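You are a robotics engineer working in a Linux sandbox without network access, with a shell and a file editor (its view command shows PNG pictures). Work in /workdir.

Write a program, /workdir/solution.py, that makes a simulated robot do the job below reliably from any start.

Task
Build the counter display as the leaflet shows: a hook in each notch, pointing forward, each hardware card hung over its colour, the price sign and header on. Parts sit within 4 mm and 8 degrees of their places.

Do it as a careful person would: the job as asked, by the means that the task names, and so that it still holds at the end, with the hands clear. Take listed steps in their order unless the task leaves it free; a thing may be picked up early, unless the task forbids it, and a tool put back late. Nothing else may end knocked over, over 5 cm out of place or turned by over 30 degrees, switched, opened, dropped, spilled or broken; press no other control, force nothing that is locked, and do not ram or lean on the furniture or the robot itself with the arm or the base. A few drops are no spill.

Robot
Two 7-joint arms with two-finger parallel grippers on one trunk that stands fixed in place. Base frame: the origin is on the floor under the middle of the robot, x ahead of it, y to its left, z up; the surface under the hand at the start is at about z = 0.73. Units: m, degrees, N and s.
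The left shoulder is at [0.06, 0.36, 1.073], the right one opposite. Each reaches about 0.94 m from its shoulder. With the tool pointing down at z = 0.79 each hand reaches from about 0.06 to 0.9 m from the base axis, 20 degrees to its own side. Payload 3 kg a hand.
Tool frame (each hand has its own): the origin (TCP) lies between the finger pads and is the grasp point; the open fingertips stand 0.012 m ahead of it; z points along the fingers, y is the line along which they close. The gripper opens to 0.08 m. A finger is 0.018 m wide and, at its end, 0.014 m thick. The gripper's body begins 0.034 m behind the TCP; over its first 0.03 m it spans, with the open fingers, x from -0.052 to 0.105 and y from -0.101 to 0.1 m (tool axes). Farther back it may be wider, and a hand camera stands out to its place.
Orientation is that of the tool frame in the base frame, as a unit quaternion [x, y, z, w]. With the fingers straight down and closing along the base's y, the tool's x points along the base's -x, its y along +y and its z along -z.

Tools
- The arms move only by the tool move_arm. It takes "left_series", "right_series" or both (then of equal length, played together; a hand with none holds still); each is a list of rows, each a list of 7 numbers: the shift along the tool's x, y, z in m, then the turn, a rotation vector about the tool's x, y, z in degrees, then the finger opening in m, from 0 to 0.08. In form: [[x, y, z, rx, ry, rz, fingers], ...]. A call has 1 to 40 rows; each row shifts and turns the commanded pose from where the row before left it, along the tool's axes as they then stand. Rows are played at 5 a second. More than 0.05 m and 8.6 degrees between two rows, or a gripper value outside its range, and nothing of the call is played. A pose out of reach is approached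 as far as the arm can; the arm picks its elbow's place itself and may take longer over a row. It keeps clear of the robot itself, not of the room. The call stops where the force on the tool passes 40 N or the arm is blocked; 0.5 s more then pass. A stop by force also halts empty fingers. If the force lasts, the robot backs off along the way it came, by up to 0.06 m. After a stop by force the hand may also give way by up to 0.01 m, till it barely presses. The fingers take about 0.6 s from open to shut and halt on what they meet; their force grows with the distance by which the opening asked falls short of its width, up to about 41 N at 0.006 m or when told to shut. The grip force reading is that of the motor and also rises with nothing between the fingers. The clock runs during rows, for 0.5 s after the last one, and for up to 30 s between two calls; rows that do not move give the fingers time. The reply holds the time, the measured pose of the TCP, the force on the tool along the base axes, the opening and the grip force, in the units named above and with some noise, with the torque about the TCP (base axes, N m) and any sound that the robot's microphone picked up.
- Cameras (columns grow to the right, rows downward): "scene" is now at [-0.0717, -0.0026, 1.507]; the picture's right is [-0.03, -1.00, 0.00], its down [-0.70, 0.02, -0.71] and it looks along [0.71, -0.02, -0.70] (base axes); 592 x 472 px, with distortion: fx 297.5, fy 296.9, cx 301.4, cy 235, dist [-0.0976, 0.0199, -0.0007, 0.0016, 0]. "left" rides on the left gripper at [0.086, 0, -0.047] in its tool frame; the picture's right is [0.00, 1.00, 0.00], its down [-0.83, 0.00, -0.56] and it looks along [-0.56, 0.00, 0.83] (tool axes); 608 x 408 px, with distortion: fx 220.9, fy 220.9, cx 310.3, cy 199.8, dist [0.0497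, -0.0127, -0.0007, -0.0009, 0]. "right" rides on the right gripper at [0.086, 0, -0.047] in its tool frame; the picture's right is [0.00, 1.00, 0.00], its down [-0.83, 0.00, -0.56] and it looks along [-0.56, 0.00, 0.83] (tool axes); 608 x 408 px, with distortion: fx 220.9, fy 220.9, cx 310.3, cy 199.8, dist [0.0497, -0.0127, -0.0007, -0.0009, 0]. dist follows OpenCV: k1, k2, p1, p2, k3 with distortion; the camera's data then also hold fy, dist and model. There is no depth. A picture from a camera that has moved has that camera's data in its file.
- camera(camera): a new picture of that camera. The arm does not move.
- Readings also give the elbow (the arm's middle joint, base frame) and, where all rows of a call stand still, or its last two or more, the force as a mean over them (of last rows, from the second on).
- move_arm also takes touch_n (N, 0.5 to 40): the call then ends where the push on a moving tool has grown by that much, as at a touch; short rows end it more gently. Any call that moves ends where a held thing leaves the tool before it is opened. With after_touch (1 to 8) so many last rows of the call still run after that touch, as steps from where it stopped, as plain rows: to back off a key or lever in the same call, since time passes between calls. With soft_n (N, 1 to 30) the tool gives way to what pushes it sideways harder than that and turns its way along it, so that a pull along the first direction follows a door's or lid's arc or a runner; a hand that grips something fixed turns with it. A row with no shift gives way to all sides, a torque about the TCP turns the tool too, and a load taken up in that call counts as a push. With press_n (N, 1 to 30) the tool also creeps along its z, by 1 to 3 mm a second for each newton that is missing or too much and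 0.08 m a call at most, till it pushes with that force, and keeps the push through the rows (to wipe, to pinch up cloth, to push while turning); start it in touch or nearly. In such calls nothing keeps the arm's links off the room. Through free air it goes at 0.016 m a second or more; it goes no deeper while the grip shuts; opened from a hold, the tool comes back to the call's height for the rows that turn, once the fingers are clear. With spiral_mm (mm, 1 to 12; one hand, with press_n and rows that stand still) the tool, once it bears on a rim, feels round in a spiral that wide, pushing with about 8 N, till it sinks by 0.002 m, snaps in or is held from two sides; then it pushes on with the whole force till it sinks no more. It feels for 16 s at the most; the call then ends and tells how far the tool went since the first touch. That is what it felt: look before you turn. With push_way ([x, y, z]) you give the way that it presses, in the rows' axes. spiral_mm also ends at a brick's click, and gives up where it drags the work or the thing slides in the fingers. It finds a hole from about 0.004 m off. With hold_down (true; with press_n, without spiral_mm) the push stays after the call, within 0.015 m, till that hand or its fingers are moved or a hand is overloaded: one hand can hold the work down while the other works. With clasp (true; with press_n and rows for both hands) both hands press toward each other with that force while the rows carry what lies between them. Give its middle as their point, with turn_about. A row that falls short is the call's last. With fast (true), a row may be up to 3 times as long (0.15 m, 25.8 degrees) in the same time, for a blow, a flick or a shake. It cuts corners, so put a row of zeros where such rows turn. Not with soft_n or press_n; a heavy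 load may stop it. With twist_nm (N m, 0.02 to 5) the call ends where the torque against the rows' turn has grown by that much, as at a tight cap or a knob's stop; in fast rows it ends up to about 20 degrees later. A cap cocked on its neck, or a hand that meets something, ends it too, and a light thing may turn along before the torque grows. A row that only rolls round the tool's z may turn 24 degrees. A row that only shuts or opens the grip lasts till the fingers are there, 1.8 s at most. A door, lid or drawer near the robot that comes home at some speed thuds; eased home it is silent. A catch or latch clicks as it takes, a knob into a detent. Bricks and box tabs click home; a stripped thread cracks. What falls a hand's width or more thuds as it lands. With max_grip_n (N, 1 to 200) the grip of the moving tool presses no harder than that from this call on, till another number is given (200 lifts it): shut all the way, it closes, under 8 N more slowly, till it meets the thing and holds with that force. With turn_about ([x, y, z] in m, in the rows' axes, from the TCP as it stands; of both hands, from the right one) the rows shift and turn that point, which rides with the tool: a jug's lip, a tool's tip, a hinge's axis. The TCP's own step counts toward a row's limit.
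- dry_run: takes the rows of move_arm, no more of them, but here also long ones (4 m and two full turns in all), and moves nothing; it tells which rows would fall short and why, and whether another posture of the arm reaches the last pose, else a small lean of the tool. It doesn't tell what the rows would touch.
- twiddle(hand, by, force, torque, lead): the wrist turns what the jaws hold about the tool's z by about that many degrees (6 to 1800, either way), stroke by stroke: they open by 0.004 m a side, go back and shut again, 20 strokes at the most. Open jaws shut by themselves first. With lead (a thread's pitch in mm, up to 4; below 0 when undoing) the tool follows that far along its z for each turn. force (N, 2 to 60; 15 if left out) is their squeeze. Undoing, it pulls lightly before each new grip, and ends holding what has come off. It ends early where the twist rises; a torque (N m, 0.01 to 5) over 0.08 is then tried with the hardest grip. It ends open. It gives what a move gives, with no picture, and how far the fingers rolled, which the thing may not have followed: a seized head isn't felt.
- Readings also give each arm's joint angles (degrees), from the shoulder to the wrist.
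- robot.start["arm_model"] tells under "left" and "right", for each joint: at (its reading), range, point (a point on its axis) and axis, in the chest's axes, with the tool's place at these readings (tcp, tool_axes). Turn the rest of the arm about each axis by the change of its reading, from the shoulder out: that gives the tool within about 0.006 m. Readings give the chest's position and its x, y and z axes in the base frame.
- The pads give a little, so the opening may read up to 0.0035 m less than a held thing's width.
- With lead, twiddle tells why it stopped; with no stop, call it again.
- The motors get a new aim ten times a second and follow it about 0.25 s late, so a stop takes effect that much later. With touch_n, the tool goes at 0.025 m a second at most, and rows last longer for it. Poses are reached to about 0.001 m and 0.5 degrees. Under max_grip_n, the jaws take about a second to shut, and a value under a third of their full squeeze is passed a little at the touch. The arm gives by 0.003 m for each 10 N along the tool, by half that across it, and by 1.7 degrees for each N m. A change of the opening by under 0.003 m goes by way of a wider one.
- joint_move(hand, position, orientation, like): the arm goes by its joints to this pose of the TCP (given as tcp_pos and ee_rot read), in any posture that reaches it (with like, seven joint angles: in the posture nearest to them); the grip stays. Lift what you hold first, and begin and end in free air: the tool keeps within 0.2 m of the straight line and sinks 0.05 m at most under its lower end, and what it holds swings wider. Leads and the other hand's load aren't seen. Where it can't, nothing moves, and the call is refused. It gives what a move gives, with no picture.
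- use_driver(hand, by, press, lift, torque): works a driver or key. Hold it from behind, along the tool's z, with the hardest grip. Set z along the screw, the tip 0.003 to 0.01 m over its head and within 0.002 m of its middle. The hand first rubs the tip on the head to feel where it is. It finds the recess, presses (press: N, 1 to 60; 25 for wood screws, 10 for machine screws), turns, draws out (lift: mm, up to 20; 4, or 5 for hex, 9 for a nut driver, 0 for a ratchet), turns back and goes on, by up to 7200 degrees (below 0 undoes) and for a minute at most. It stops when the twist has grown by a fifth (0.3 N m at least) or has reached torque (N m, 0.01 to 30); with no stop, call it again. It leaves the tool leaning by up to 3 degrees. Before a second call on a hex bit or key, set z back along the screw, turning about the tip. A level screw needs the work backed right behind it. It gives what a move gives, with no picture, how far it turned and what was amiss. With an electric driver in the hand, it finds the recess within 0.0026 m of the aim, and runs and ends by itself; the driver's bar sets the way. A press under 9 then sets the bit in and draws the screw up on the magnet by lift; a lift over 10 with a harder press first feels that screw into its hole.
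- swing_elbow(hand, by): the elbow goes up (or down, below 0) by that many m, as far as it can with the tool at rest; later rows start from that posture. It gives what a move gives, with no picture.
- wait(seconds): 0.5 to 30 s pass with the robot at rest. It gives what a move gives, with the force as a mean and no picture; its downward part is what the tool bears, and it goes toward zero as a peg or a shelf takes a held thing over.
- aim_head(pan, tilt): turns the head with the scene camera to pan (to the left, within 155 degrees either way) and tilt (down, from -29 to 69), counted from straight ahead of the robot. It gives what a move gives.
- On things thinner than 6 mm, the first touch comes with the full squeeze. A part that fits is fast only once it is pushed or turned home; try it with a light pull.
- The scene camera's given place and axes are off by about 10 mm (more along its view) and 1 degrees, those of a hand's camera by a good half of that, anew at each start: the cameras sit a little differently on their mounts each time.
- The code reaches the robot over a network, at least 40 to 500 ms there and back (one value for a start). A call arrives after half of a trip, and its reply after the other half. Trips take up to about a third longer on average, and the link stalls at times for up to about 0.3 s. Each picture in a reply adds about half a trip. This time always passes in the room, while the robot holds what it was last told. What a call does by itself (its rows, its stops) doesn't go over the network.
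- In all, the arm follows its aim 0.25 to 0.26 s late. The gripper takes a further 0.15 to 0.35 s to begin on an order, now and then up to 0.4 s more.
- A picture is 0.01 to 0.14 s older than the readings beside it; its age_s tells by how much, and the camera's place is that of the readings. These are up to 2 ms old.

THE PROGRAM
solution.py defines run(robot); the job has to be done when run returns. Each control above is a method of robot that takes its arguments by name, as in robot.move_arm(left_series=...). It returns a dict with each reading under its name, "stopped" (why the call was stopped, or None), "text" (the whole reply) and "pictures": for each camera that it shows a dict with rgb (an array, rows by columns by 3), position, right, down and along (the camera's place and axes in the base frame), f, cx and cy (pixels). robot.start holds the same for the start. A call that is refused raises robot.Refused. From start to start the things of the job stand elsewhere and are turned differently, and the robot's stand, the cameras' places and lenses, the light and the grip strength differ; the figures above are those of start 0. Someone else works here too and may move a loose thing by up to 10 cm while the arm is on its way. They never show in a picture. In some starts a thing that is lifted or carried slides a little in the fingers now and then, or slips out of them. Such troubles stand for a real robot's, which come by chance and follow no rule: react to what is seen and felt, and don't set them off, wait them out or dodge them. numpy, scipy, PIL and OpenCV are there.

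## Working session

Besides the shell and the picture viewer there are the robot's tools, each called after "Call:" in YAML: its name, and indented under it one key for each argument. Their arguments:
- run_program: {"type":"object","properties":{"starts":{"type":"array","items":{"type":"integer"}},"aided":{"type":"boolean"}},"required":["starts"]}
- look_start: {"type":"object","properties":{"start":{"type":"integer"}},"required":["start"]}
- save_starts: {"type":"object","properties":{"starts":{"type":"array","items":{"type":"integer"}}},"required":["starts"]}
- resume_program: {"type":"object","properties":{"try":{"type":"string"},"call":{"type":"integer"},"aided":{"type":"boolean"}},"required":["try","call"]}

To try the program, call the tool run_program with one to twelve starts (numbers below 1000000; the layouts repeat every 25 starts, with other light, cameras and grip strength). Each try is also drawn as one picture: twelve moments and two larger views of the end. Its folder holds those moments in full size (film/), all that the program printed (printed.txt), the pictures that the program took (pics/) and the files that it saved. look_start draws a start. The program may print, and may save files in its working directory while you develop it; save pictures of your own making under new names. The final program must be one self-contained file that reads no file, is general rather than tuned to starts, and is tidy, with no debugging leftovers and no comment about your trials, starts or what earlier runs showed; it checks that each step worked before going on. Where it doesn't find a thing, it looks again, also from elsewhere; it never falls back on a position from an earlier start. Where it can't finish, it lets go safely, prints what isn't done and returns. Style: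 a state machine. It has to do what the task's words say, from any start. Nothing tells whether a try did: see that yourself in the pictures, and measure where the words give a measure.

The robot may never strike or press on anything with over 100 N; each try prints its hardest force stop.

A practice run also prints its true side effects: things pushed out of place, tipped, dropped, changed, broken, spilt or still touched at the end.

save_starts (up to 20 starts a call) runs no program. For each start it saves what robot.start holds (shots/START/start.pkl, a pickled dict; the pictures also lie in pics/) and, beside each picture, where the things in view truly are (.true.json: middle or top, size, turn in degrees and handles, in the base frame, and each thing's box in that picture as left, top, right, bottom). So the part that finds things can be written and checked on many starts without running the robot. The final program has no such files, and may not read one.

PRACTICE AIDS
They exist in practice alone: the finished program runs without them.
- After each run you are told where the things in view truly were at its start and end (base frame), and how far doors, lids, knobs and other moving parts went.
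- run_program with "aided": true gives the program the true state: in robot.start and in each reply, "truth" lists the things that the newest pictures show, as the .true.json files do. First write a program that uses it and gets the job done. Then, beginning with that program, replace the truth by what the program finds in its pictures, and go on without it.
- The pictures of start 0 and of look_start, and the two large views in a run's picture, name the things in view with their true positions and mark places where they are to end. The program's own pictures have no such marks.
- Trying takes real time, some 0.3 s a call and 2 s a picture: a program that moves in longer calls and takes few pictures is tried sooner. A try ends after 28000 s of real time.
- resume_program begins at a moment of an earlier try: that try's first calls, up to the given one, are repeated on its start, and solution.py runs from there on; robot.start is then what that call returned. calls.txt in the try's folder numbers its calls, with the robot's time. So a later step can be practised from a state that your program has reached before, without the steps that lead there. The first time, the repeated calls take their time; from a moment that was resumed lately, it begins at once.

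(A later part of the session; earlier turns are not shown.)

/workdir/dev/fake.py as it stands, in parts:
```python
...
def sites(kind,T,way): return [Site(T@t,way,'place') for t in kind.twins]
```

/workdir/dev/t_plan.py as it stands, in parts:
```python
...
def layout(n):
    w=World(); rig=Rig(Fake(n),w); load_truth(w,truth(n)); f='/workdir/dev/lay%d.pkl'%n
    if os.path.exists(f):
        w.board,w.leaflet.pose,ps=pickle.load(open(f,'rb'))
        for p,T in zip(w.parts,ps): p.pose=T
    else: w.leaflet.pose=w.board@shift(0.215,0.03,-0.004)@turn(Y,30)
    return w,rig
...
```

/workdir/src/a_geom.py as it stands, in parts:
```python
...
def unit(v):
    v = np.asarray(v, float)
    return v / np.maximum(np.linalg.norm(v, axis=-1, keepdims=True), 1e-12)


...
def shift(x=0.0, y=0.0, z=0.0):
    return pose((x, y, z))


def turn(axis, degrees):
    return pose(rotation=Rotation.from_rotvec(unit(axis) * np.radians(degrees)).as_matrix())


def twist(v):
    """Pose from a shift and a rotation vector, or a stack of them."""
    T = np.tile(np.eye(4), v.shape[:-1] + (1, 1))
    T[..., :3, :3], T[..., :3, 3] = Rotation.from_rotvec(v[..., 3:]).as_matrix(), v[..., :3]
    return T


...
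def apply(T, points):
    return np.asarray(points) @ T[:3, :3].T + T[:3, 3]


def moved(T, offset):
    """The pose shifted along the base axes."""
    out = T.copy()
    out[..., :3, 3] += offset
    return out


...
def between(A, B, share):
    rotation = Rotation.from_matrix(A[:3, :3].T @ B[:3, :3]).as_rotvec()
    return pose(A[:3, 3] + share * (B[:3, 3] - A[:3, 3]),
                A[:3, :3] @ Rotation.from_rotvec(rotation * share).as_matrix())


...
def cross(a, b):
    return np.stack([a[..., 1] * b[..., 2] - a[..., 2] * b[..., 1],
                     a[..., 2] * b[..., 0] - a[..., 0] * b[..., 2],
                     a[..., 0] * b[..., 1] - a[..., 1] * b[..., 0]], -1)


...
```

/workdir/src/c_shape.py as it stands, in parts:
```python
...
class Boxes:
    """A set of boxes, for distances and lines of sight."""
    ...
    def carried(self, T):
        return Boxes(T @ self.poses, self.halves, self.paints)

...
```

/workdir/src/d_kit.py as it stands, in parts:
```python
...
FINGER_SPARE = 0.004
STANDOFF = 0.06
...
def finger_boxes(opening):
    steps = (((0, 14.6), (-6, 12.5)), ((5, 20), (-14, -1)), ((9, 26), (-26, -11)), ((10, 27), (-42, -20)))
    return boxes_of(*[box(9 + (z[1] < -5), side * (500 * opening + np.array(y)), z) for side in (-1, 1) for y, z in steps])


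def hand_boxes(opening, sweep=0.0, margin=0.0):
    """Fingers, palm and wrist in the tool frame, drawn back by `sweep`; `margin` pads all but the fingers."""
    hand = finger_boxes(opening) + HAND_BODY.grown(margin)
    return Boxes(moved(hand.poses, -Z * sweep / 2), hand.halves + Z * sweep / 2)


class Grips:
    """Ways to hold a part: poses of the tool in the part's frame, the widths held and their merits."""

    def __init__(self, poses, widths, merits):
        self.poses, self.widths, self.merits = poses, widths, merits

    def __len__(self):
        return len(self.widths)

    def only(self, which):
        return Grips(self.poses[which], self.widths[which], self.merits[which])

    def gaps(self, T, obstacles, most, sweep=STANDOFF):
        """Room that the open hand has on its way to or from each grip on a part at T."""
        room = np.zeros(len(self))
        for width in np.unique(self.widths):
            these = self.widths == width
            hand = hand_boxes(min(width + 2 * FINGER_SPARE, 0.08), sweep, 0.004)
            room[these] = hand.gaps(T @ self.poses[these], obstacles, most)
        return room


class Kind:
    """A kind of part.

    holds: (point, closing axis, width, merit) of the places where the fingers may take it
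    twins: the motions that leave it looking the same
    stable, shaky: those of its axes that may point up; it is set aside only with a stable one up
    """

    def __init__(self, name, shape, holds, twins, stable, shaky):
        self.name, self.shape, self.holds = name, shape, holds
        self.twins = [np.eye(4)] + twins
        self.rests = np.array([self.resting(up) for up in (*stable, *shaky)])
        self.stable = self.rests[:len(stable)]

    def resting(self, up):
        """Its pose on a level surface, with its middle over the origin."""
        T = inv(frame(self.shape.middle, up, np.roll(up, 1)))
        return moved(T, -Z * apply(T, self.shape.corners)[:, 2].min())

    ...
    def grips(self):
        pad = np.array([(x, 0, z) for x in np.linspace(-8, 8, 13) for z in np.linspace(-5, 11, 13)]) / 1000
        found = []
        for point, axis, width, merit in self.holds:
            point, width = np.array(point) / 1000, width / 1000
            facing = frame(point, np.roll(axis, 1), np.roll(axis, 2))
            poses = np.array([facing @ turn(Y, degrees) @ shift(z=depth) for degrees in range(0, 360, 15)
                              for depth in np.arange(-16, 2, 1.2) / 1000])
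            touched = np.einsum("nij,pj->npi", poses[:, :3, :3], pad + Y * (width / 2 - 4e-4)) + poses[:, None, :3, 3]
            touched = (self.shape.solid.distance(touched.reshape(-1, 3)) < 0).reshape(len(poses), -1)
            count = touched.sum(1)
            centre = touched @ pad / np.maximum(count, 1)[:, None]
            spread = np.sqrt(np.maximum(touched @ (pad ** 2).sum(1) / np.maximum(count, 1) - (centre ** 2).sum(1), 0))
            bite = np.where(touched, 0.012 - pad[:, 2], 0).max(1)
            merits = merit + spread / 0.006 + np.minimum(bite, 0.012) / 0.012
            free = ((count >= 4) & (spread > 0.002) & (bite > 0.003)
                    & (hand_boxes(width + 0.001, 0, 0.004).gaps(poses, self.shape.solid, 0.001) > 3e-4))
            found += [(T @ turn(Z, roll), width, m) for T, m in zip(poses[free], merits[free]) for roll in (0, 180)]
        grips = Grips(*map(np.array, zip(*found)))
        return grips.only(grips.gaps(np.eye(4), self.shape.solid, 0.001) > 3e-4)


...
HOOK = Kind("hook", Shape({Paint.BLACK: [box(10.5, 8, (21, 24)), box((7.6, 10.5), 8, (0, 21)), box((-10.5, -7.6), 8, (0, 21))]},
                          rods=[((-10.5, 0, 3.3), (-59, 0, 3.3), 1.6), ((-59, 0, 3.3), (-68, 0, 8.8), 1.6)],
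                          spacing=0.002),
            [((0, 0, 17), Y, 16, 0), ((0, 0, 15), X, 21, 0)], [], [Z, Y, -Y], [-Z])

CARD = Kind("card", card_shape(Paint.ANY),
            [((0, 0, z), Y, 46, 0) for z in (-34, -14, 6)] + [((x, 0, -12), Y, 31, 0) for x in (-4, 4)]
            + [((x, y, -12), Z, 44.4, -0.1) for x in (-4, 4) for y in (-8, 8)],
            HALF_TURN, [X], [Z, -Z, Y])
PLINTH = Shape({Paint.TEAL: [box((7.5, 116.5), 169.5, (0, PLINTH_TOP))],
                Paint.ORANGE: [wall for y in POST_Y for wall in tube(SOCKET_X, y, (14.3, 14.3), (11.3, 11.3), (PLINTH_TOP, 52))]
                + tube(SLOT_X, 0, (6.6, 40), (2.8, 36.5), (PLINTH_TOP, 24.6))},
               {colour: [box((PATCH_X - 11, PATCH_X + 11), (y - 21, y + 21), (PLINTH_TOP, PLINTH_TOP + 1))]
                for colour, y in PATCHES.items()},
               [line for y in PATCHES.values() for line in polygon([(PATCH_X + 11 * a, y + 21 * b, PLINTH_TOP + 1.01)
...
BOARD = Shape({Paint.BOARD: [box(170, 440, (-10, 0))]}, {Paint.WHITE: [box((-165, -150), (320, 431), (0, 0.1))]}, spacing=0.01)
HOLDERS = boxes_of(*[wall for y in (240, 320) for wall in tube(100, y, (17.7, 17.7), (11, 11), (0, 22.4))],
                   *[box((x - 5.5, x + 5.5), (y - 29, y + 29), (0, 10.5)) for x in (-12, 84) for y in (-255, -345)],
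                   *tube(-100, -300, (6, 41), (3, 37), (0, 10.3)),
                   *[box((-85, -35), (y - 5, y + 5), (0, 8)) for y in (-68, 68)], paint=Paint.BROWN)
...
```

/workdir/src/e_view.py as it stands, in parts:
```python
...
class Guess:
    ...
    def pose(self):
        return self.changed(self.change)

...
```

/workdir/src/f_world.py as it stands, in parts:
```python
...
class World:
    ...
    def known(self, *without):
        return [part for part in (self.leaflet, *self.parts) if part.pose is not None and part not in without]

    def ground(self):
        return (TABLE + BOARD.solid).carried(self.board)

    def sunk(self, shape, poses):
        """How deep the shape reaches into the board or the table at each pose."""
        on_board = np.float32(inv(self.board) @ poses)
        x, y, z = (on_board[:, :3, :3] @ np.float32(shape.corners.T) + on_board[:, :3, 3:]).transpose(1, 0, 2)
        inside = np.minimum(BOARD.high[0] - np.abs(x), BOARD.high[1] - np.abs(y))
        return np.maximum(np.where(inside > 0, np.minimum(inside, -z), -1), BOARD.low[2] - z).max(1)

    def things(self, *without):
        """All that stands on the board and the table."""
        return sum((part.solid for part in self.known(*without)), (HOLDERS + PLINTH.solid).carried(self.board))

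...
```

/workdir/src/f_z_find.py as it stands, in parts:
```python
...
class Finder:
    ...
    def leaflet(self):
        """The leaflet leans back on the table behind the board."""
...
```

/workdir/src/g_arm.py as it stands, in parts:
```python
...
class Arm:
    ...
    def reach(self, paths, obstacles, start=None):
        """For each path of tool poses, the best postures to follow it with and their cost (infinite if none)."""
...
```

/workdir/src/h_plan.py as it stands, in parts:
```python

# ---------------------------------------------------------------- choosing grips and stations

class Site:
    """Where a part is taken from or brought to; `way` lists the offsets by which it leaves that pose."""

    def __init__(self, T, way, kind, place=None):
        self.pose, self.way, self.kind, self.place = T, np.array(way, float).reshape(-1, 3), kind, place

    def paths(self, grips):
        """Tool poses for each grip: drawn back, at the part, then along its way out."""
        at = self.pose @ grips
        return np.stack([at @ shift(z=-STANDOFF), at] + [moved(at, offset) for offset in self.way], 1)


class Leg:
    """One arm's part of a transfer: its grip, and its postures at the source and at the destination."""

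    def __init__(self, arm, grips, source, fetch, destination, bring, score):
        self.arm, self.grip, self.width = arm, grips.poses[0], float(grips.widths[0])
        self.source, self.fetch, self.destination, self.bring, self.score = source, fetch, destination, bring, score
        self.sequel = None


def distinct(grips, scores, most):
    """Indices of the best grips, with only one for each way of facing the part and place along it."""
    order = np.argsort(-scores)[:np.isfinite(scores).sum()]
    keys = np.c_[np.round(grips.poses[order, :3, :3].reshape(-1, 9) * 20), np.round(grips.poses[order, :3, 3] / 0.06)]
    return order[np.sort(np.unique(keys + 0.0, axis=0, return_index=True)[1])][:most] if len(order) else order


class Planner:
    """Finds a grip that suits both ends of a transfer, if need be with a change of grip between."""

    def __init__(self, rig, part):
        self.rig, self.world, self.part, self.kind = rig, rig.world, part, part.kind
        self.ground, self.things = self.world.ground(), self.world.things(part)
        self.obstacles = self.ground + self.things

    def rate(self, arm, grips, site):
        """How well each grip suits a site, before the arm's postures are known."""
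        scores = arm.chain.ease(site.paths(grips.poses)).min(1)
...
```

```bash
cd /workdir && export OMP_NUM_THREADS=1 && cp -r src /tmp/src_bak4 && python - <<'EOF'
def rep(a,b,cnt=1):
    global s
    assert a in s,a
    s=s.replace(a,b) if cnt==0 else s.replace(a,b,cnt)
s=open('src/d_kit.py').read()
i=s.index('class Grips:'); j=s.index('class Kind:')
s=s[:i]+'''class Grips:
    """Ways to hold a part, one row for each.

    poses, widths: the tool in the part's frame and the width held, with the fingers shut
    takes, spans: the same for the open fingers, before the part has turned into line with them
    points: where the part is pinched; merits: how well; firm: whether well enough to fit it in its place
    """

    def __init__(self, **columns):
        vars(self).update(columns)

    def __len__(self):
        return len(self.widths)

    def __add__(self, other):
        return Grips(**{name: np.concatenate([column, vars(other)[name]]) for name, column in vars(self).items()})

    def only(self, which):
        return Grips(**{name: column[which] for name, column in vars(self).items()})

    def but(self, **columns):
        return Grips(**{**vars(self), **columns})

    def taking(self):
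        return self.but(poses=self.takes, widths=self.spans)

    def gaps(self, T, obstacles, most, sweep=STANDOFF):
        """Room that the open hand has on its way to or from each grip on a part at T."""
        room = np.zeros(len(self))
        for width in np.unique(self.widths):
            these = self.widths == width
            hand = hand_boxes(min(width + 2 * FINGER_SPARE, 0.08), sweep, 0.004)
            room[these] = hand.gaps(T @ self.poses[these], obstacles, most)
        return room


def plain_grips(poses, widths, merits, points, firm):
    return Grips(poses=poses, widths=widths, takes=poses, spans=widths, merits=merits, points=points, firm=firm)


'''+s[j:]
rep('''            free = ((count >= 4) & (spread > 0.002) & (bite > 0.003)
                    & (hand_boxes(width + 0.001, 0, 0.004).gaps(poses, self.shape.solid, 0.001) > 3e-4))
            found += [(T @ turn(Z, roll), width, m) for T, m in zip(poses[free], merits[free]) for roll in (0, 180)]
        grips = Grips(*map(np.array, zip(*found)))
''','''            firm = (count >= 4) & (spread > 0.002) & (bite > 0.003) & (merit > -1)
            free = (count >= 3) & (hand_boxes(width + 0.001, 0, 0.004).gaps(poses, self.shape.solid, 0.001) > 3e-4)
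            found += [(poses[k] @ turn(Z, roll), width, merits[k], point, firm[k])
                      for k in np.flatnonzero(free) for roll in (0, 180)]
        grips = plain_grips(*map(np.array, zip(*found)))
''')
rep("[((0, 0, 17), Y, 16, 0), ((0, 0, 15), X, 21, 0)]","[((0, 0, 17), Y, 16, 0), ((0, 0, 15), X, 21, 0), ((0, 0, 12), Z, 24, -1.5)]")
rep("[((0, 0, z), Y, 46, 0) for z in (-34, -14, 6)]","[((0, 0, z), Y, 46, 0) for z in (-34, -14, 6)] + [((0, 0, 32), Y, 46, -1)]")
open('src/d_kit.py','w').write(s)
open('src/h_plan.py','w').write('''

# ---------------------------------------------------------------- choosing grips and stations

class Site:
    """Where a part is taken from or brought to; `way` lists the offsets by which it leaves that pose."""

    def __init__(self, T, way=(0.05 * Z,), place=None):
        self.pose, self.way, self.place = T, np.array(way, float), place

    def paths(self, grips):
        """Tool poses for each grip: drawn back, at the part, then along its way out."""
        at = self.pose @ grips
        return np.stack([at @ shift(z=-STANDOFF), at] + [moved(at, offset) for offset in self.way], 1)


class Leg:
    """One transfer by one arm: its grip, and its postures at the source and at the destination."""

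    def __init__(self, part, arm, grip, fetch, destination, bring, score):
        self.part, self.arm, self.grip = part, arm, grip
        self.fetch, self.destination, self.bring, self.score = fetch, destination, bring, score


def families(grips):
    """A number for each way of facing the part and place along it."""
    keys = np.c_[np.round(grips.takes[:, :3, :3].reshape(-1, 9) * 20), np.round(grips.points / 0.03)]
    return np.unique(keys + 0.0, axis=0, return_inverse=True)[1].ravel()


def distinct(grips, scores, most):
    """Indices of the best grips, with only one of each family."""
    order = np.argsort(-scores)[:np.isfinite(scores).sum()]
    return order[np.sort(np.unique(families(grips.only(order)), return_index=True)[1])][:most] if len(order) else order


class Planner:
    """Finds a grip that suits both ends of a transfer, if need be with the part set down between."""

    def __init__(self, rig, part, things=None):
        self.rig, self.world, self.part, self.kind = rig, rig.world, part, part.kind
        self.ground, self.things = self.world.ground(), self.world.things(part) if things is None else things
        self.obstacles = self.ground + self.things

    def rate(self, arm, grips, site):
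        """How well each grip suits a site, before the arm's postures are known."""
        scores = arm.chain.ease(site.paths(grips.poses)).min(1)
        if site.place:
            scores[~grips.firm] = -np.inf
        live = np.flatnonzero(np.isfinite(scores))
        clear = grips.only(live).gaps(site.pose, self.ground, 0.002) > 0.0007
        scores[live[~clear]] = -np.inf
        live = live[clear]
        room = grips.only(live).gaps(site.pose, self.things, 0.005)
        for offset, share in itertools.product(site.way, (0.3, 0.65, 1)):
            room = np.minimum(room, grips.only(live).gaps(moved(site.pose, share * offset), self.things, 0.005, 0))
        scores[live] += np.where(room > 0.0007, (room - 0.005) * 100, -np.inf)
        return scores

    def feasible(self, arm, grips, scores, site):
        """Indices of the rated grips that the arm has postures for, and their scores less the cost of these."""
        chosen = distinct(grips, scores, 60)
        if not len(chosen):
            return chosen, np.zeros(0)
        family = families(grips)
        costs = np.full(family.max() + 1, np.inf)
        costs[family[chosen]] = arm.reach(site.paths(grips.poses[chosen]), self.obstacles)[1]
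        scores = scores - costs[family]
        return np.flatnonzero(np.isfinite(scores)), scores[np.isfinite(scores)]

    def askew(self):
        """Grips in which the open fingers stand askew to the part, which turns into line as they shut."""
        T, solid, grips = self.part.pose, self.kind.shape.solid, self.kind.grips
        grips = grips.only(np.abs((T @ grips.poses)[:, 2, 1]) < 0.7)
        grips = grips.only((T @ grips.poses)[:, 2, 2] < 0.1)
        closing = grips.poses[:, :3, 1]
        found = grips.only([])
        for axes, degrees in itertools.product((np.tile(T[2, :3], (len(grips), 1)), unit(np.cross(T[2, :3], closing))),
                                               (-33, -22, -11, 11, 22, 33)):
            turns = twist(np.c_[grips.points, np.radians(degrees) * axes]) @ twist(np.c_[-grips.points, 0 * axes])
            skew = grips.but(takes=turns @ grips.poses, merits=grips.merits - 1 - abs(degrees) / 20, firm=grips.firm & False)
            skew = skew.only(np.isfinite([arm.chain.ease(T @ skew.takes) for arm in self.rig.arms]).any(0))
            skew = skew.only(skew.taking().gaps(T, self.ground, 0.002, 0) > 0)
            for width in np.unique(skew.widths):
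                these = skew.only(skew.widths == width)
                for pad in (0, 4):
                    these = these.only(finger_boxes(width - 0.001).only([pad]).gaps(these.takes, solid, 0.001) < -0.001)
                turned = T @ these.takes @ inv(these.poses)
                these = these.only((solid.gaps(turned, self.things, 0.001) > -0.002)
                                   & (self.world.sunk(self.kind.shape, turned) < 0.007))
                for span in np.arange(width + 0.002, 0.073, 0.004):
                    these = these.but(spans=np.full(len(these), span))
                    clear = hand_boxes(span + 0.003, STANDOFF, 0.004).gaps(these.takes, solid, 0.001) > 0
                    found, these = found + these.only(clear), these.only(~clear)
        return found

    def pinned(self):
        """Whether something lies on the part."""
        gaps = self.part.shape.solid.gaps(np.array([moved(self.part.pose, Z * rise) for rise in np.arange(0, 0.03, 0.002)]),
                                          self.things, 0.001)
        return gaps.min() < min(gaps[0], 0) - 0.0025

    def sources(self, askew=False):
        """For each arm that holds the part or can take it: its grips and their scores."""
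        for arm in self.rig.arms:
            if arm.load is self.part:
                return [(arm, arm.grip, np.zeros(1))]
        if self.pinned():
            return []
        grips, site, found = self.askew() if askew else self.kind.grips, Site(self.part.pose), []
        for arm in self.rig.arms:
            good, scores = self.feasible(arm, grips.taking(), self.rate(arm, grips.taking(), site) + grips.merits, site)
            if len(good):
                found.append((arm, grips.only(good), scores))
        return found

    def endings(self, sites):
        """For each arm and each site, the grips with which it can bring the part there, and their scores."""
        grips, found = self.kind.grips, []
        for arm, site in itertools.product(self.rig.arms, sites):
            good, scores = self.feasible(arm, grips, self.rate(arm, grips, site) + grips.merits, site)
            if len(good):
                found.append((arm, grips.only(good), scores))
        return found

    def direct(self, sources, sites):
        """The best leg from the sources straight to one of the sites."""
        legs = []
        for (arm, grips, scores), site in itertools.product(sources, sites):
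            scores = scores + self.rate(arm, grips, site)
            chosen = distinct(grips, scores, 12)
            if len(chosen):
                bring, costs = arm.reach(site.paths(grips.poses[chosen]), self.obstacles)
                legs += [Leg(self.part, arm, grips.only([k]), None, site, postures, scores[k] - cost)
                         for k, postures, cost in zip(chosen, bring, costs) if np.isfinite(cost)]
        return max(legs, key=lambda leg: leg.score, default=None)

    def spots(self, shunned):
        """Free places on the board to set the part down, and their merits."""
        shape, board = self.kind.shape, self.world.board
        poses = np.array([shift(x, y) @ turn(Z, degrees) for x in np.arange(-0.14, 0.06, 0.02)
                          for y in np.arange(-0.39, 0.4, 0.03) for degrees in range(0, 360, 30)])
        poses = (poses[:, None] @ self.kind.stable).reshape(-1, 4, 4)
        corners = poses[:, :2, :3] @ shape.corners.T + poses[:, :2, 3:]
        poses = board @ poses[(np.abs(corners).max(2) < BOARD.high[:2] - 0.008).all(1)]
        room = Boxes([pose(shape.middle)], [(shape.high - shape.low) / 2]).gaps(poses, self.things + shunned, 0.06)
        middles = poses[:, :3, :3] @ shape.middle + poses[:, :3, 3]
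        merits = room * 15 - 1.5 * np.abs(middles[:, 1] - board[1, 3]) - np.linalg.norm(middles - self.part.middle, axis=1)
        return poses[room > 0.012], merits[room > 0.012]

    def by_stop(self, sources, endings, stations=(), later=None, shunned=Boxes()):
        """A leg to a station, or to a spot on the board, from which one of the endings can take the part on.

        `later` is a planner for things as they will stand by then."""
        later = later or self
        poses, merits = later.spots(self.things + shunned)
        ease = sum(np.max([(arm.chain.ease(poses[:, None] @ grips.poses[best]) + scores[best]
                            - 10 * np.maximum((poses[:, None] @ grips.poses[best])[..., 2, 2] + 0.4, 0)).max(1)
                           for arm, grips, scores in side for best in [distinct(grips, scores, 30)]], axis=0)
                   for side in (sources, endings))
        order = np.argsort(-(merits + ease))[:np.isfinite(ease).sum()]
        order = order[np.unique(np.geomspace(1, len(order), 90).astype(int)) - 1] if len(order) else order
        found = []
        for site, merit in [(site, 1) for site in stations] + [(Site(poses[k], [0.04 * Z]), merits[k]) for k in order]:
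            first = self.direct(sources, [site])
            second = first and later.direct(endings, [site])
            if second:
                first.score += second.score + merit
                found.append(first)
            if len(found) >= 6:
                break
        return max(found, key=lambda leg: leg.score, default=None)

    def aside(self, sources, sites, later=None, shunned=Boxes()):
        """A leg to a spot from which the part can be brought to one of the sites, or at least be taken again."""
        later = later or self
        anyhow = [(arm, self.kind.grips.only(self.kind.grips.firm), self.kind.grips.merits[self.kind.grips.firm])
                  for arm in self.rig.arms]
        endings = later.endings(sites)
        return (endings and self.by_stop(sources, endings, (), later, shunned)) or self.by_stop(sources, anyhow, (), later, shunned)

    def plan(self, sites, stations=()):
        """The next leg on the part's way to one of the sites."""
        sources = self.sources() or self.sources(askew=True)
        leg = sources and self.direct(sources, sites)
        endings = sources and not leg and self.endings(sites)
        if endings:
            leg = self.by_stop(sources, endings, stations) or self.aside(sources, [])
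        return leg or None
''')
EOF
cat > dev/t_why.py <<'EOF'
from t_plan import *
for n in map(int,sys.argv[1:]):
    w,rig=layout(n); B=w.board
    fixed=(HOLDERS+PLINTH.solid).carried(B)+w.leaflet.solid
    for p in w.parts:
        P=Planner(rig,p)
        if P.sources(): continue
        t=time.time(); f=lambda S:[(len(g),round(sc.max(),1)) for a,g,sc in S]
        a=f(P.sources(True)); t=time.time()-t
        Q=Planner(rig,p,fixed); ax=p.pose[:3,0 if p.kind is HOOK else 2 if p.kind is CARD else 1]
        print(n,p.name,(apply(inv(B),p.middle)*1000).round().astype(int),'yaw %.0f'%np.degrees(np.arctan2(ax[1],ax[0])),'pinned' if P.pinned() else '','askew',a,'%.1fs'%t,'| alone',f(Q.sources()),f(Q.sources(True)),flush=True)
EOF
(python dev/t_why.py $(seq 0 12) > /tmp/a.txt 2>&1 &  python dev/t_why.py $(seq 13 24) > /tmp/b.txt 2>&1; wait); cat /tmp/a.txt /tmp/b.txt | sed 's/np.float64//g'
```

```text
0 red card [ 195 -254    1] yaw -122  askew [(3, (-4.7))] 0.0s | alone [] [(3, (-4.7))]
0 hook [161 333  12] yaw -86  askew [] 0.1s | alone [(29, (1.1))] [(210, (-0.4))]
1 yellow card [ 187 -218    3] yaw 112  askew [] 0.0s | alone [] []
2 hook [158 377  21] yaw 25  askew [] 0.0s | alone [] []
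4 hook [209 327   2] yaw -131  askew [] 0.0s | alone [] [(5, (-1.4))]
5 green card [ 175 -341   11] yaw -104  askew [] 0.0s | alone [] []
5 hook [162 315  21] yaw 54  askew [] 0.0s | alone [] [(2, (-2.6))]
6 green card [ 183 -340    3] yaw -92  askew [] 0.0s | alone [] []
6 hook [138 266  12] yaw -96  askew [] 0.1s | alone [(4, (0.1))] [(22, (-1.1))]
6 hook [113 379  12] yaw -132  askew [(11, (-1.1))] 0.2s | alone [(1, (0.6))] [(366, (0.3))]
7 hook [216 324   2] yaw 130  askew [] 0.1s | alone [] [(60, (-1.8))]
8 red card [ 179 -256    6] yaw 39  askew [(4, (-1.8))] 0.1s | alone [(25, (0.6))] [(52, (-0.9))]
8 yellow card [ 161 -148    7] yaw -99  askew [] 0.1s | alone [] []
9 hook [151 291  12] yaw 95  askew [] 0.1s | alone [(30, (1.2))] [(180, (-0.2))]
10 hook [ 89 370  12] yaw -14  askew [(42, (-1.1))] 0.2s | alone [(66, (1.5))] [(451, (-0.0))]
11 hook [202 303   2] yaw -89  askew [] 0.0s | alone [(8, (0.0))] [(22, (-1.6))]
13 yellow card [ 195 -290   -3] yaw 89  askew [(2, (-3.5))] 0.0s | alone [(4, (-0.5))] [(4, (-2.9))]
13 green card [-130 -211    7] yaw 98  askew [(25, (-0.5)), (28, (-0.3))] 0.2s | alone [(93, (1.0)), (213, (1.3))] [(339, (-0.5)), (465, (-0.2))]
15 hook [129 365  12] yaw -158  askew [] 0.2s | alone [(8, (1.2))] [(300, (0.2))]
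16 red card [ 173 -118    7] yaw -153  askew [] 0.1s | alone [(6, (-0.8))] [(12, (-1.8))]
16 green card [ 159 -177    7] yaw -151  askew [] 0.1s | alone [(10, (-0.7))] []
18 hook [211 329  -2] yaw -174  askew [] 0.0s | alone [] []
19 hook [201 338   7] yaw -176  askew [] 0.1s | alone [(27, (0.9))] [(153, (-0.4))]
20 hook [150 253  12] yaw -94  askew [] 0.1s | alone [(22, (1.2))] [(96, (-0.4))]
23 crossbar [161 -13  12] yaw 90  askew [(1, (-2.5))] 0.1s | alone [] [(1, (-2.5))]
24 hook [160 382  12] yaw -75  askew [(32, (-0.6))] 0.1s | alone [(27, (1.1))] [(305, (-0.3))]
24 hook [ 87 198  12] yaw -8  askew [] 0.1s | alone [] [(56, (-0.6))]
```

```bash
cd /workdir && export OMP_NUM_THREADS=1 && cat > dev/t_far.py <<'EOF'
from t_plan import *
for n,name,loc in [(0,'red card',(195,-254)),(1,'yellow card',(187,-218)),(2,'hook',(158,377)),(5,'green card',(175,-341)),(5,'hook',(162,315)),(6,'green card',(183,-340)),(8,'yellow card',(161,-148)),(13,'yellow card',(195,-290)),(18,'hook',(211,329)),(23,'crossbar',(161,-13)),(16,'red card',(173,-118)),(21,'red card',(153,19))]:
    w,rig=layout(n); B=w.board
    p=min((p for p in w.parts if p.name==name),key=lambda p:np.linalg.norm(apply(inv(B),p.middle)[:2]*1000-loc))
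    pts=apply(p.pose,p.shape.skin); c=apply(p.pose,(0,0,0.012) if p.kind is HOOK else (0,0,-0.012))
    a=min(rig.arms,key=lambda a:np.linalg.norm(c-a.chain.shoulder)); d=np.linalg.norm(pts-a.chain.shoulder,axis=1)
    print(n,name,'y0 %.2f'%B[1,3],c,'D %.3f (%.3f..%.3f)'%(np.linalg.norm(c-a.chain.shoulder),d.min(),d.max()),'az %.0f'%np.degrees(np.arctan2(*(c-a.chain.shoulder)[1::-1])),'leaflet',(inv(B)@w.leaflet.pose)[:2,3],'R',p.pose[:3,:3].T.round(2).tolist())
a=rig.arms[0]; print(a.chain.shoulder,np.degrees(a.chain.low),np.degrees(a.chain.high)); print(a.chain.points,a.chain.home)
EOF
python dev/t_far.py
```

```text
0 red card y0 -0.03 [ 0.927 -0.275  0.741] D 0.932 (0.882..0.969) az 6 leaflet [0.227 0.062] R [[0.06, -0.0, 1.0], [-0.85, 0.53, 0.06], [-0.53, -0.85, 0.03]]
1 yellow card y0 -0.13 [ 0.916 -0.361  0.743] D 0.917 (0.877..0.950) az -0 leaflet [0.209 0.066] R [[0.32, 0.14, 0.94], [0.87, 0.36, -0.35], [-0.38, 0.92, -0.0]]
2 hook y0 -0.13 [0.907 0.257 0.747] D 0.913 (0.854..0.928) az -7 leaflet [ 0.227 -0.088] R [[0.79, 0.36, -0.49], [-0.41, 0.91, 0.01], [0.45, 0.19, 0.87]]
5 green card y0 -0.03 [ 0.902 -0.361  0.752] D 0.901 (0.869..0.931) az -0 leaflet [ 0.215 -0.003] R [[0.44, -0.19, 0.88], [-0.86, 0.18, 0.47], [-0.25, -0.97, -0.08]]
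5 hook y0 -0.03 [0.902 0.305 0.747] D 0.904 (0.864..0.918) az -4 leaflet [ 0.215 -0.003] R [[0.51, 0.7, -0.5], [-0.81, 0.58, -0.01], [0.28, 0.41, 0.87]]
6 green card y0 -0.13 [ 0.906 -0.459  0.743] D 0.914 (0.889..0.942) az -7 leaflet [0.202 0.062] R [[0.41, -0.02, 0.91], [-0.91, 0.03, 0.41], [-0.04, -1.0, -0.0]]
8 yellow card y0 -0.03 [ 0.888 -0.166  0.748] D 0.911 (0.873..0.943) az 13 leaflet [0.24  0.081] R [[0.0, -0.0, 1.0], [-0.99, 0.15, 0.0], [-0.15, -0.99, -0.0]]
13 yellow card y0 -0.03 [ 0.92  -0.332  0.738] D 0.924 (0.901..0.949) az 2 leaflet [0.221 0.005] R [[0.0, 0.0, 1.0], [1.0, -0.01, -0.0], [0.01, 1.0, -0.0]]
18 hook y0 -0.13 [0.907 0.196 0.738] D 0.926 (0.910..0.988) az -11 leaflet [0.215 0.03 ] R [[-0.99, -0.1, 0.0], [0.0, -0.0, 1.0], [-0.1, 0.99, 0.0]]
23 crossbar y0 -0.08 [ 0.886 -0.094  0.728] D 0.934 (0.878..0.998) az 18 leaflet [0.244 0.072] R [[1.0, -0.01, 0.0], [0.01, 1.0, -0.0], [-0.0, 0.0, 1.0]]
16 red card y0 -0.08 [ 0.909 -0.194  0.744] D 0.926 (0.864..0.964) az 11 leaflet [0.239 0.031] R [[0.26, -0.0, 0.96], [-0.42, 0.9, 0.12], [-0.87, -0.44, 0.23]]
21 red card y0 -0.13 [ 0.883 -0.123  0.747] D 0.916 (0.893..0.942) az 16 leaflet [0.215 0.072] R [[0.0, 0.0, 1.0], [0.97, 0.22, -0.0], [-0.22, 0.97, -0.0]]
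[0.06  0.36  1.073] [-164.  -99. -164.    6. -164.  -33. -209.] [164.  99. 164. 174. 164. 179. 119.]
[[ 0.06   0.36   1.073]
 [ 0.06   0.36   1.073]
 [ 0.06   0.36   1.389]
 [ 0.143  0.36   1.389]
 [ 0.06   0.36   1.773]
 [ 0.06   0.36   1.773]
 [-0.028  0.36   1.88 ]] [[ 1.    -0.    -0.    -0.028]
 [ 0.     1.     0.     0.36 ]
 [ 0.    -0.     1.     1.98 ]
 [ 0.     0.     0.     1.   ]]
```

```bash
cd /workdir; ls; wc -l src/*.py
```

```text
dev
mon.py
pics
runs
shots
solution.py
src
start0
tr.py
tr2.py
up.py
v
  108 src/a_geom.py
  109 src/b_kin.py
  177 src/c_shape.py
  181 src/d_kit.py
  248 src/e_view.py
   65 src/f_world.py
  296 src/f_z_find.py
  198 src/g_arm.py
  189 src/h_plan.py
 1571 total
```

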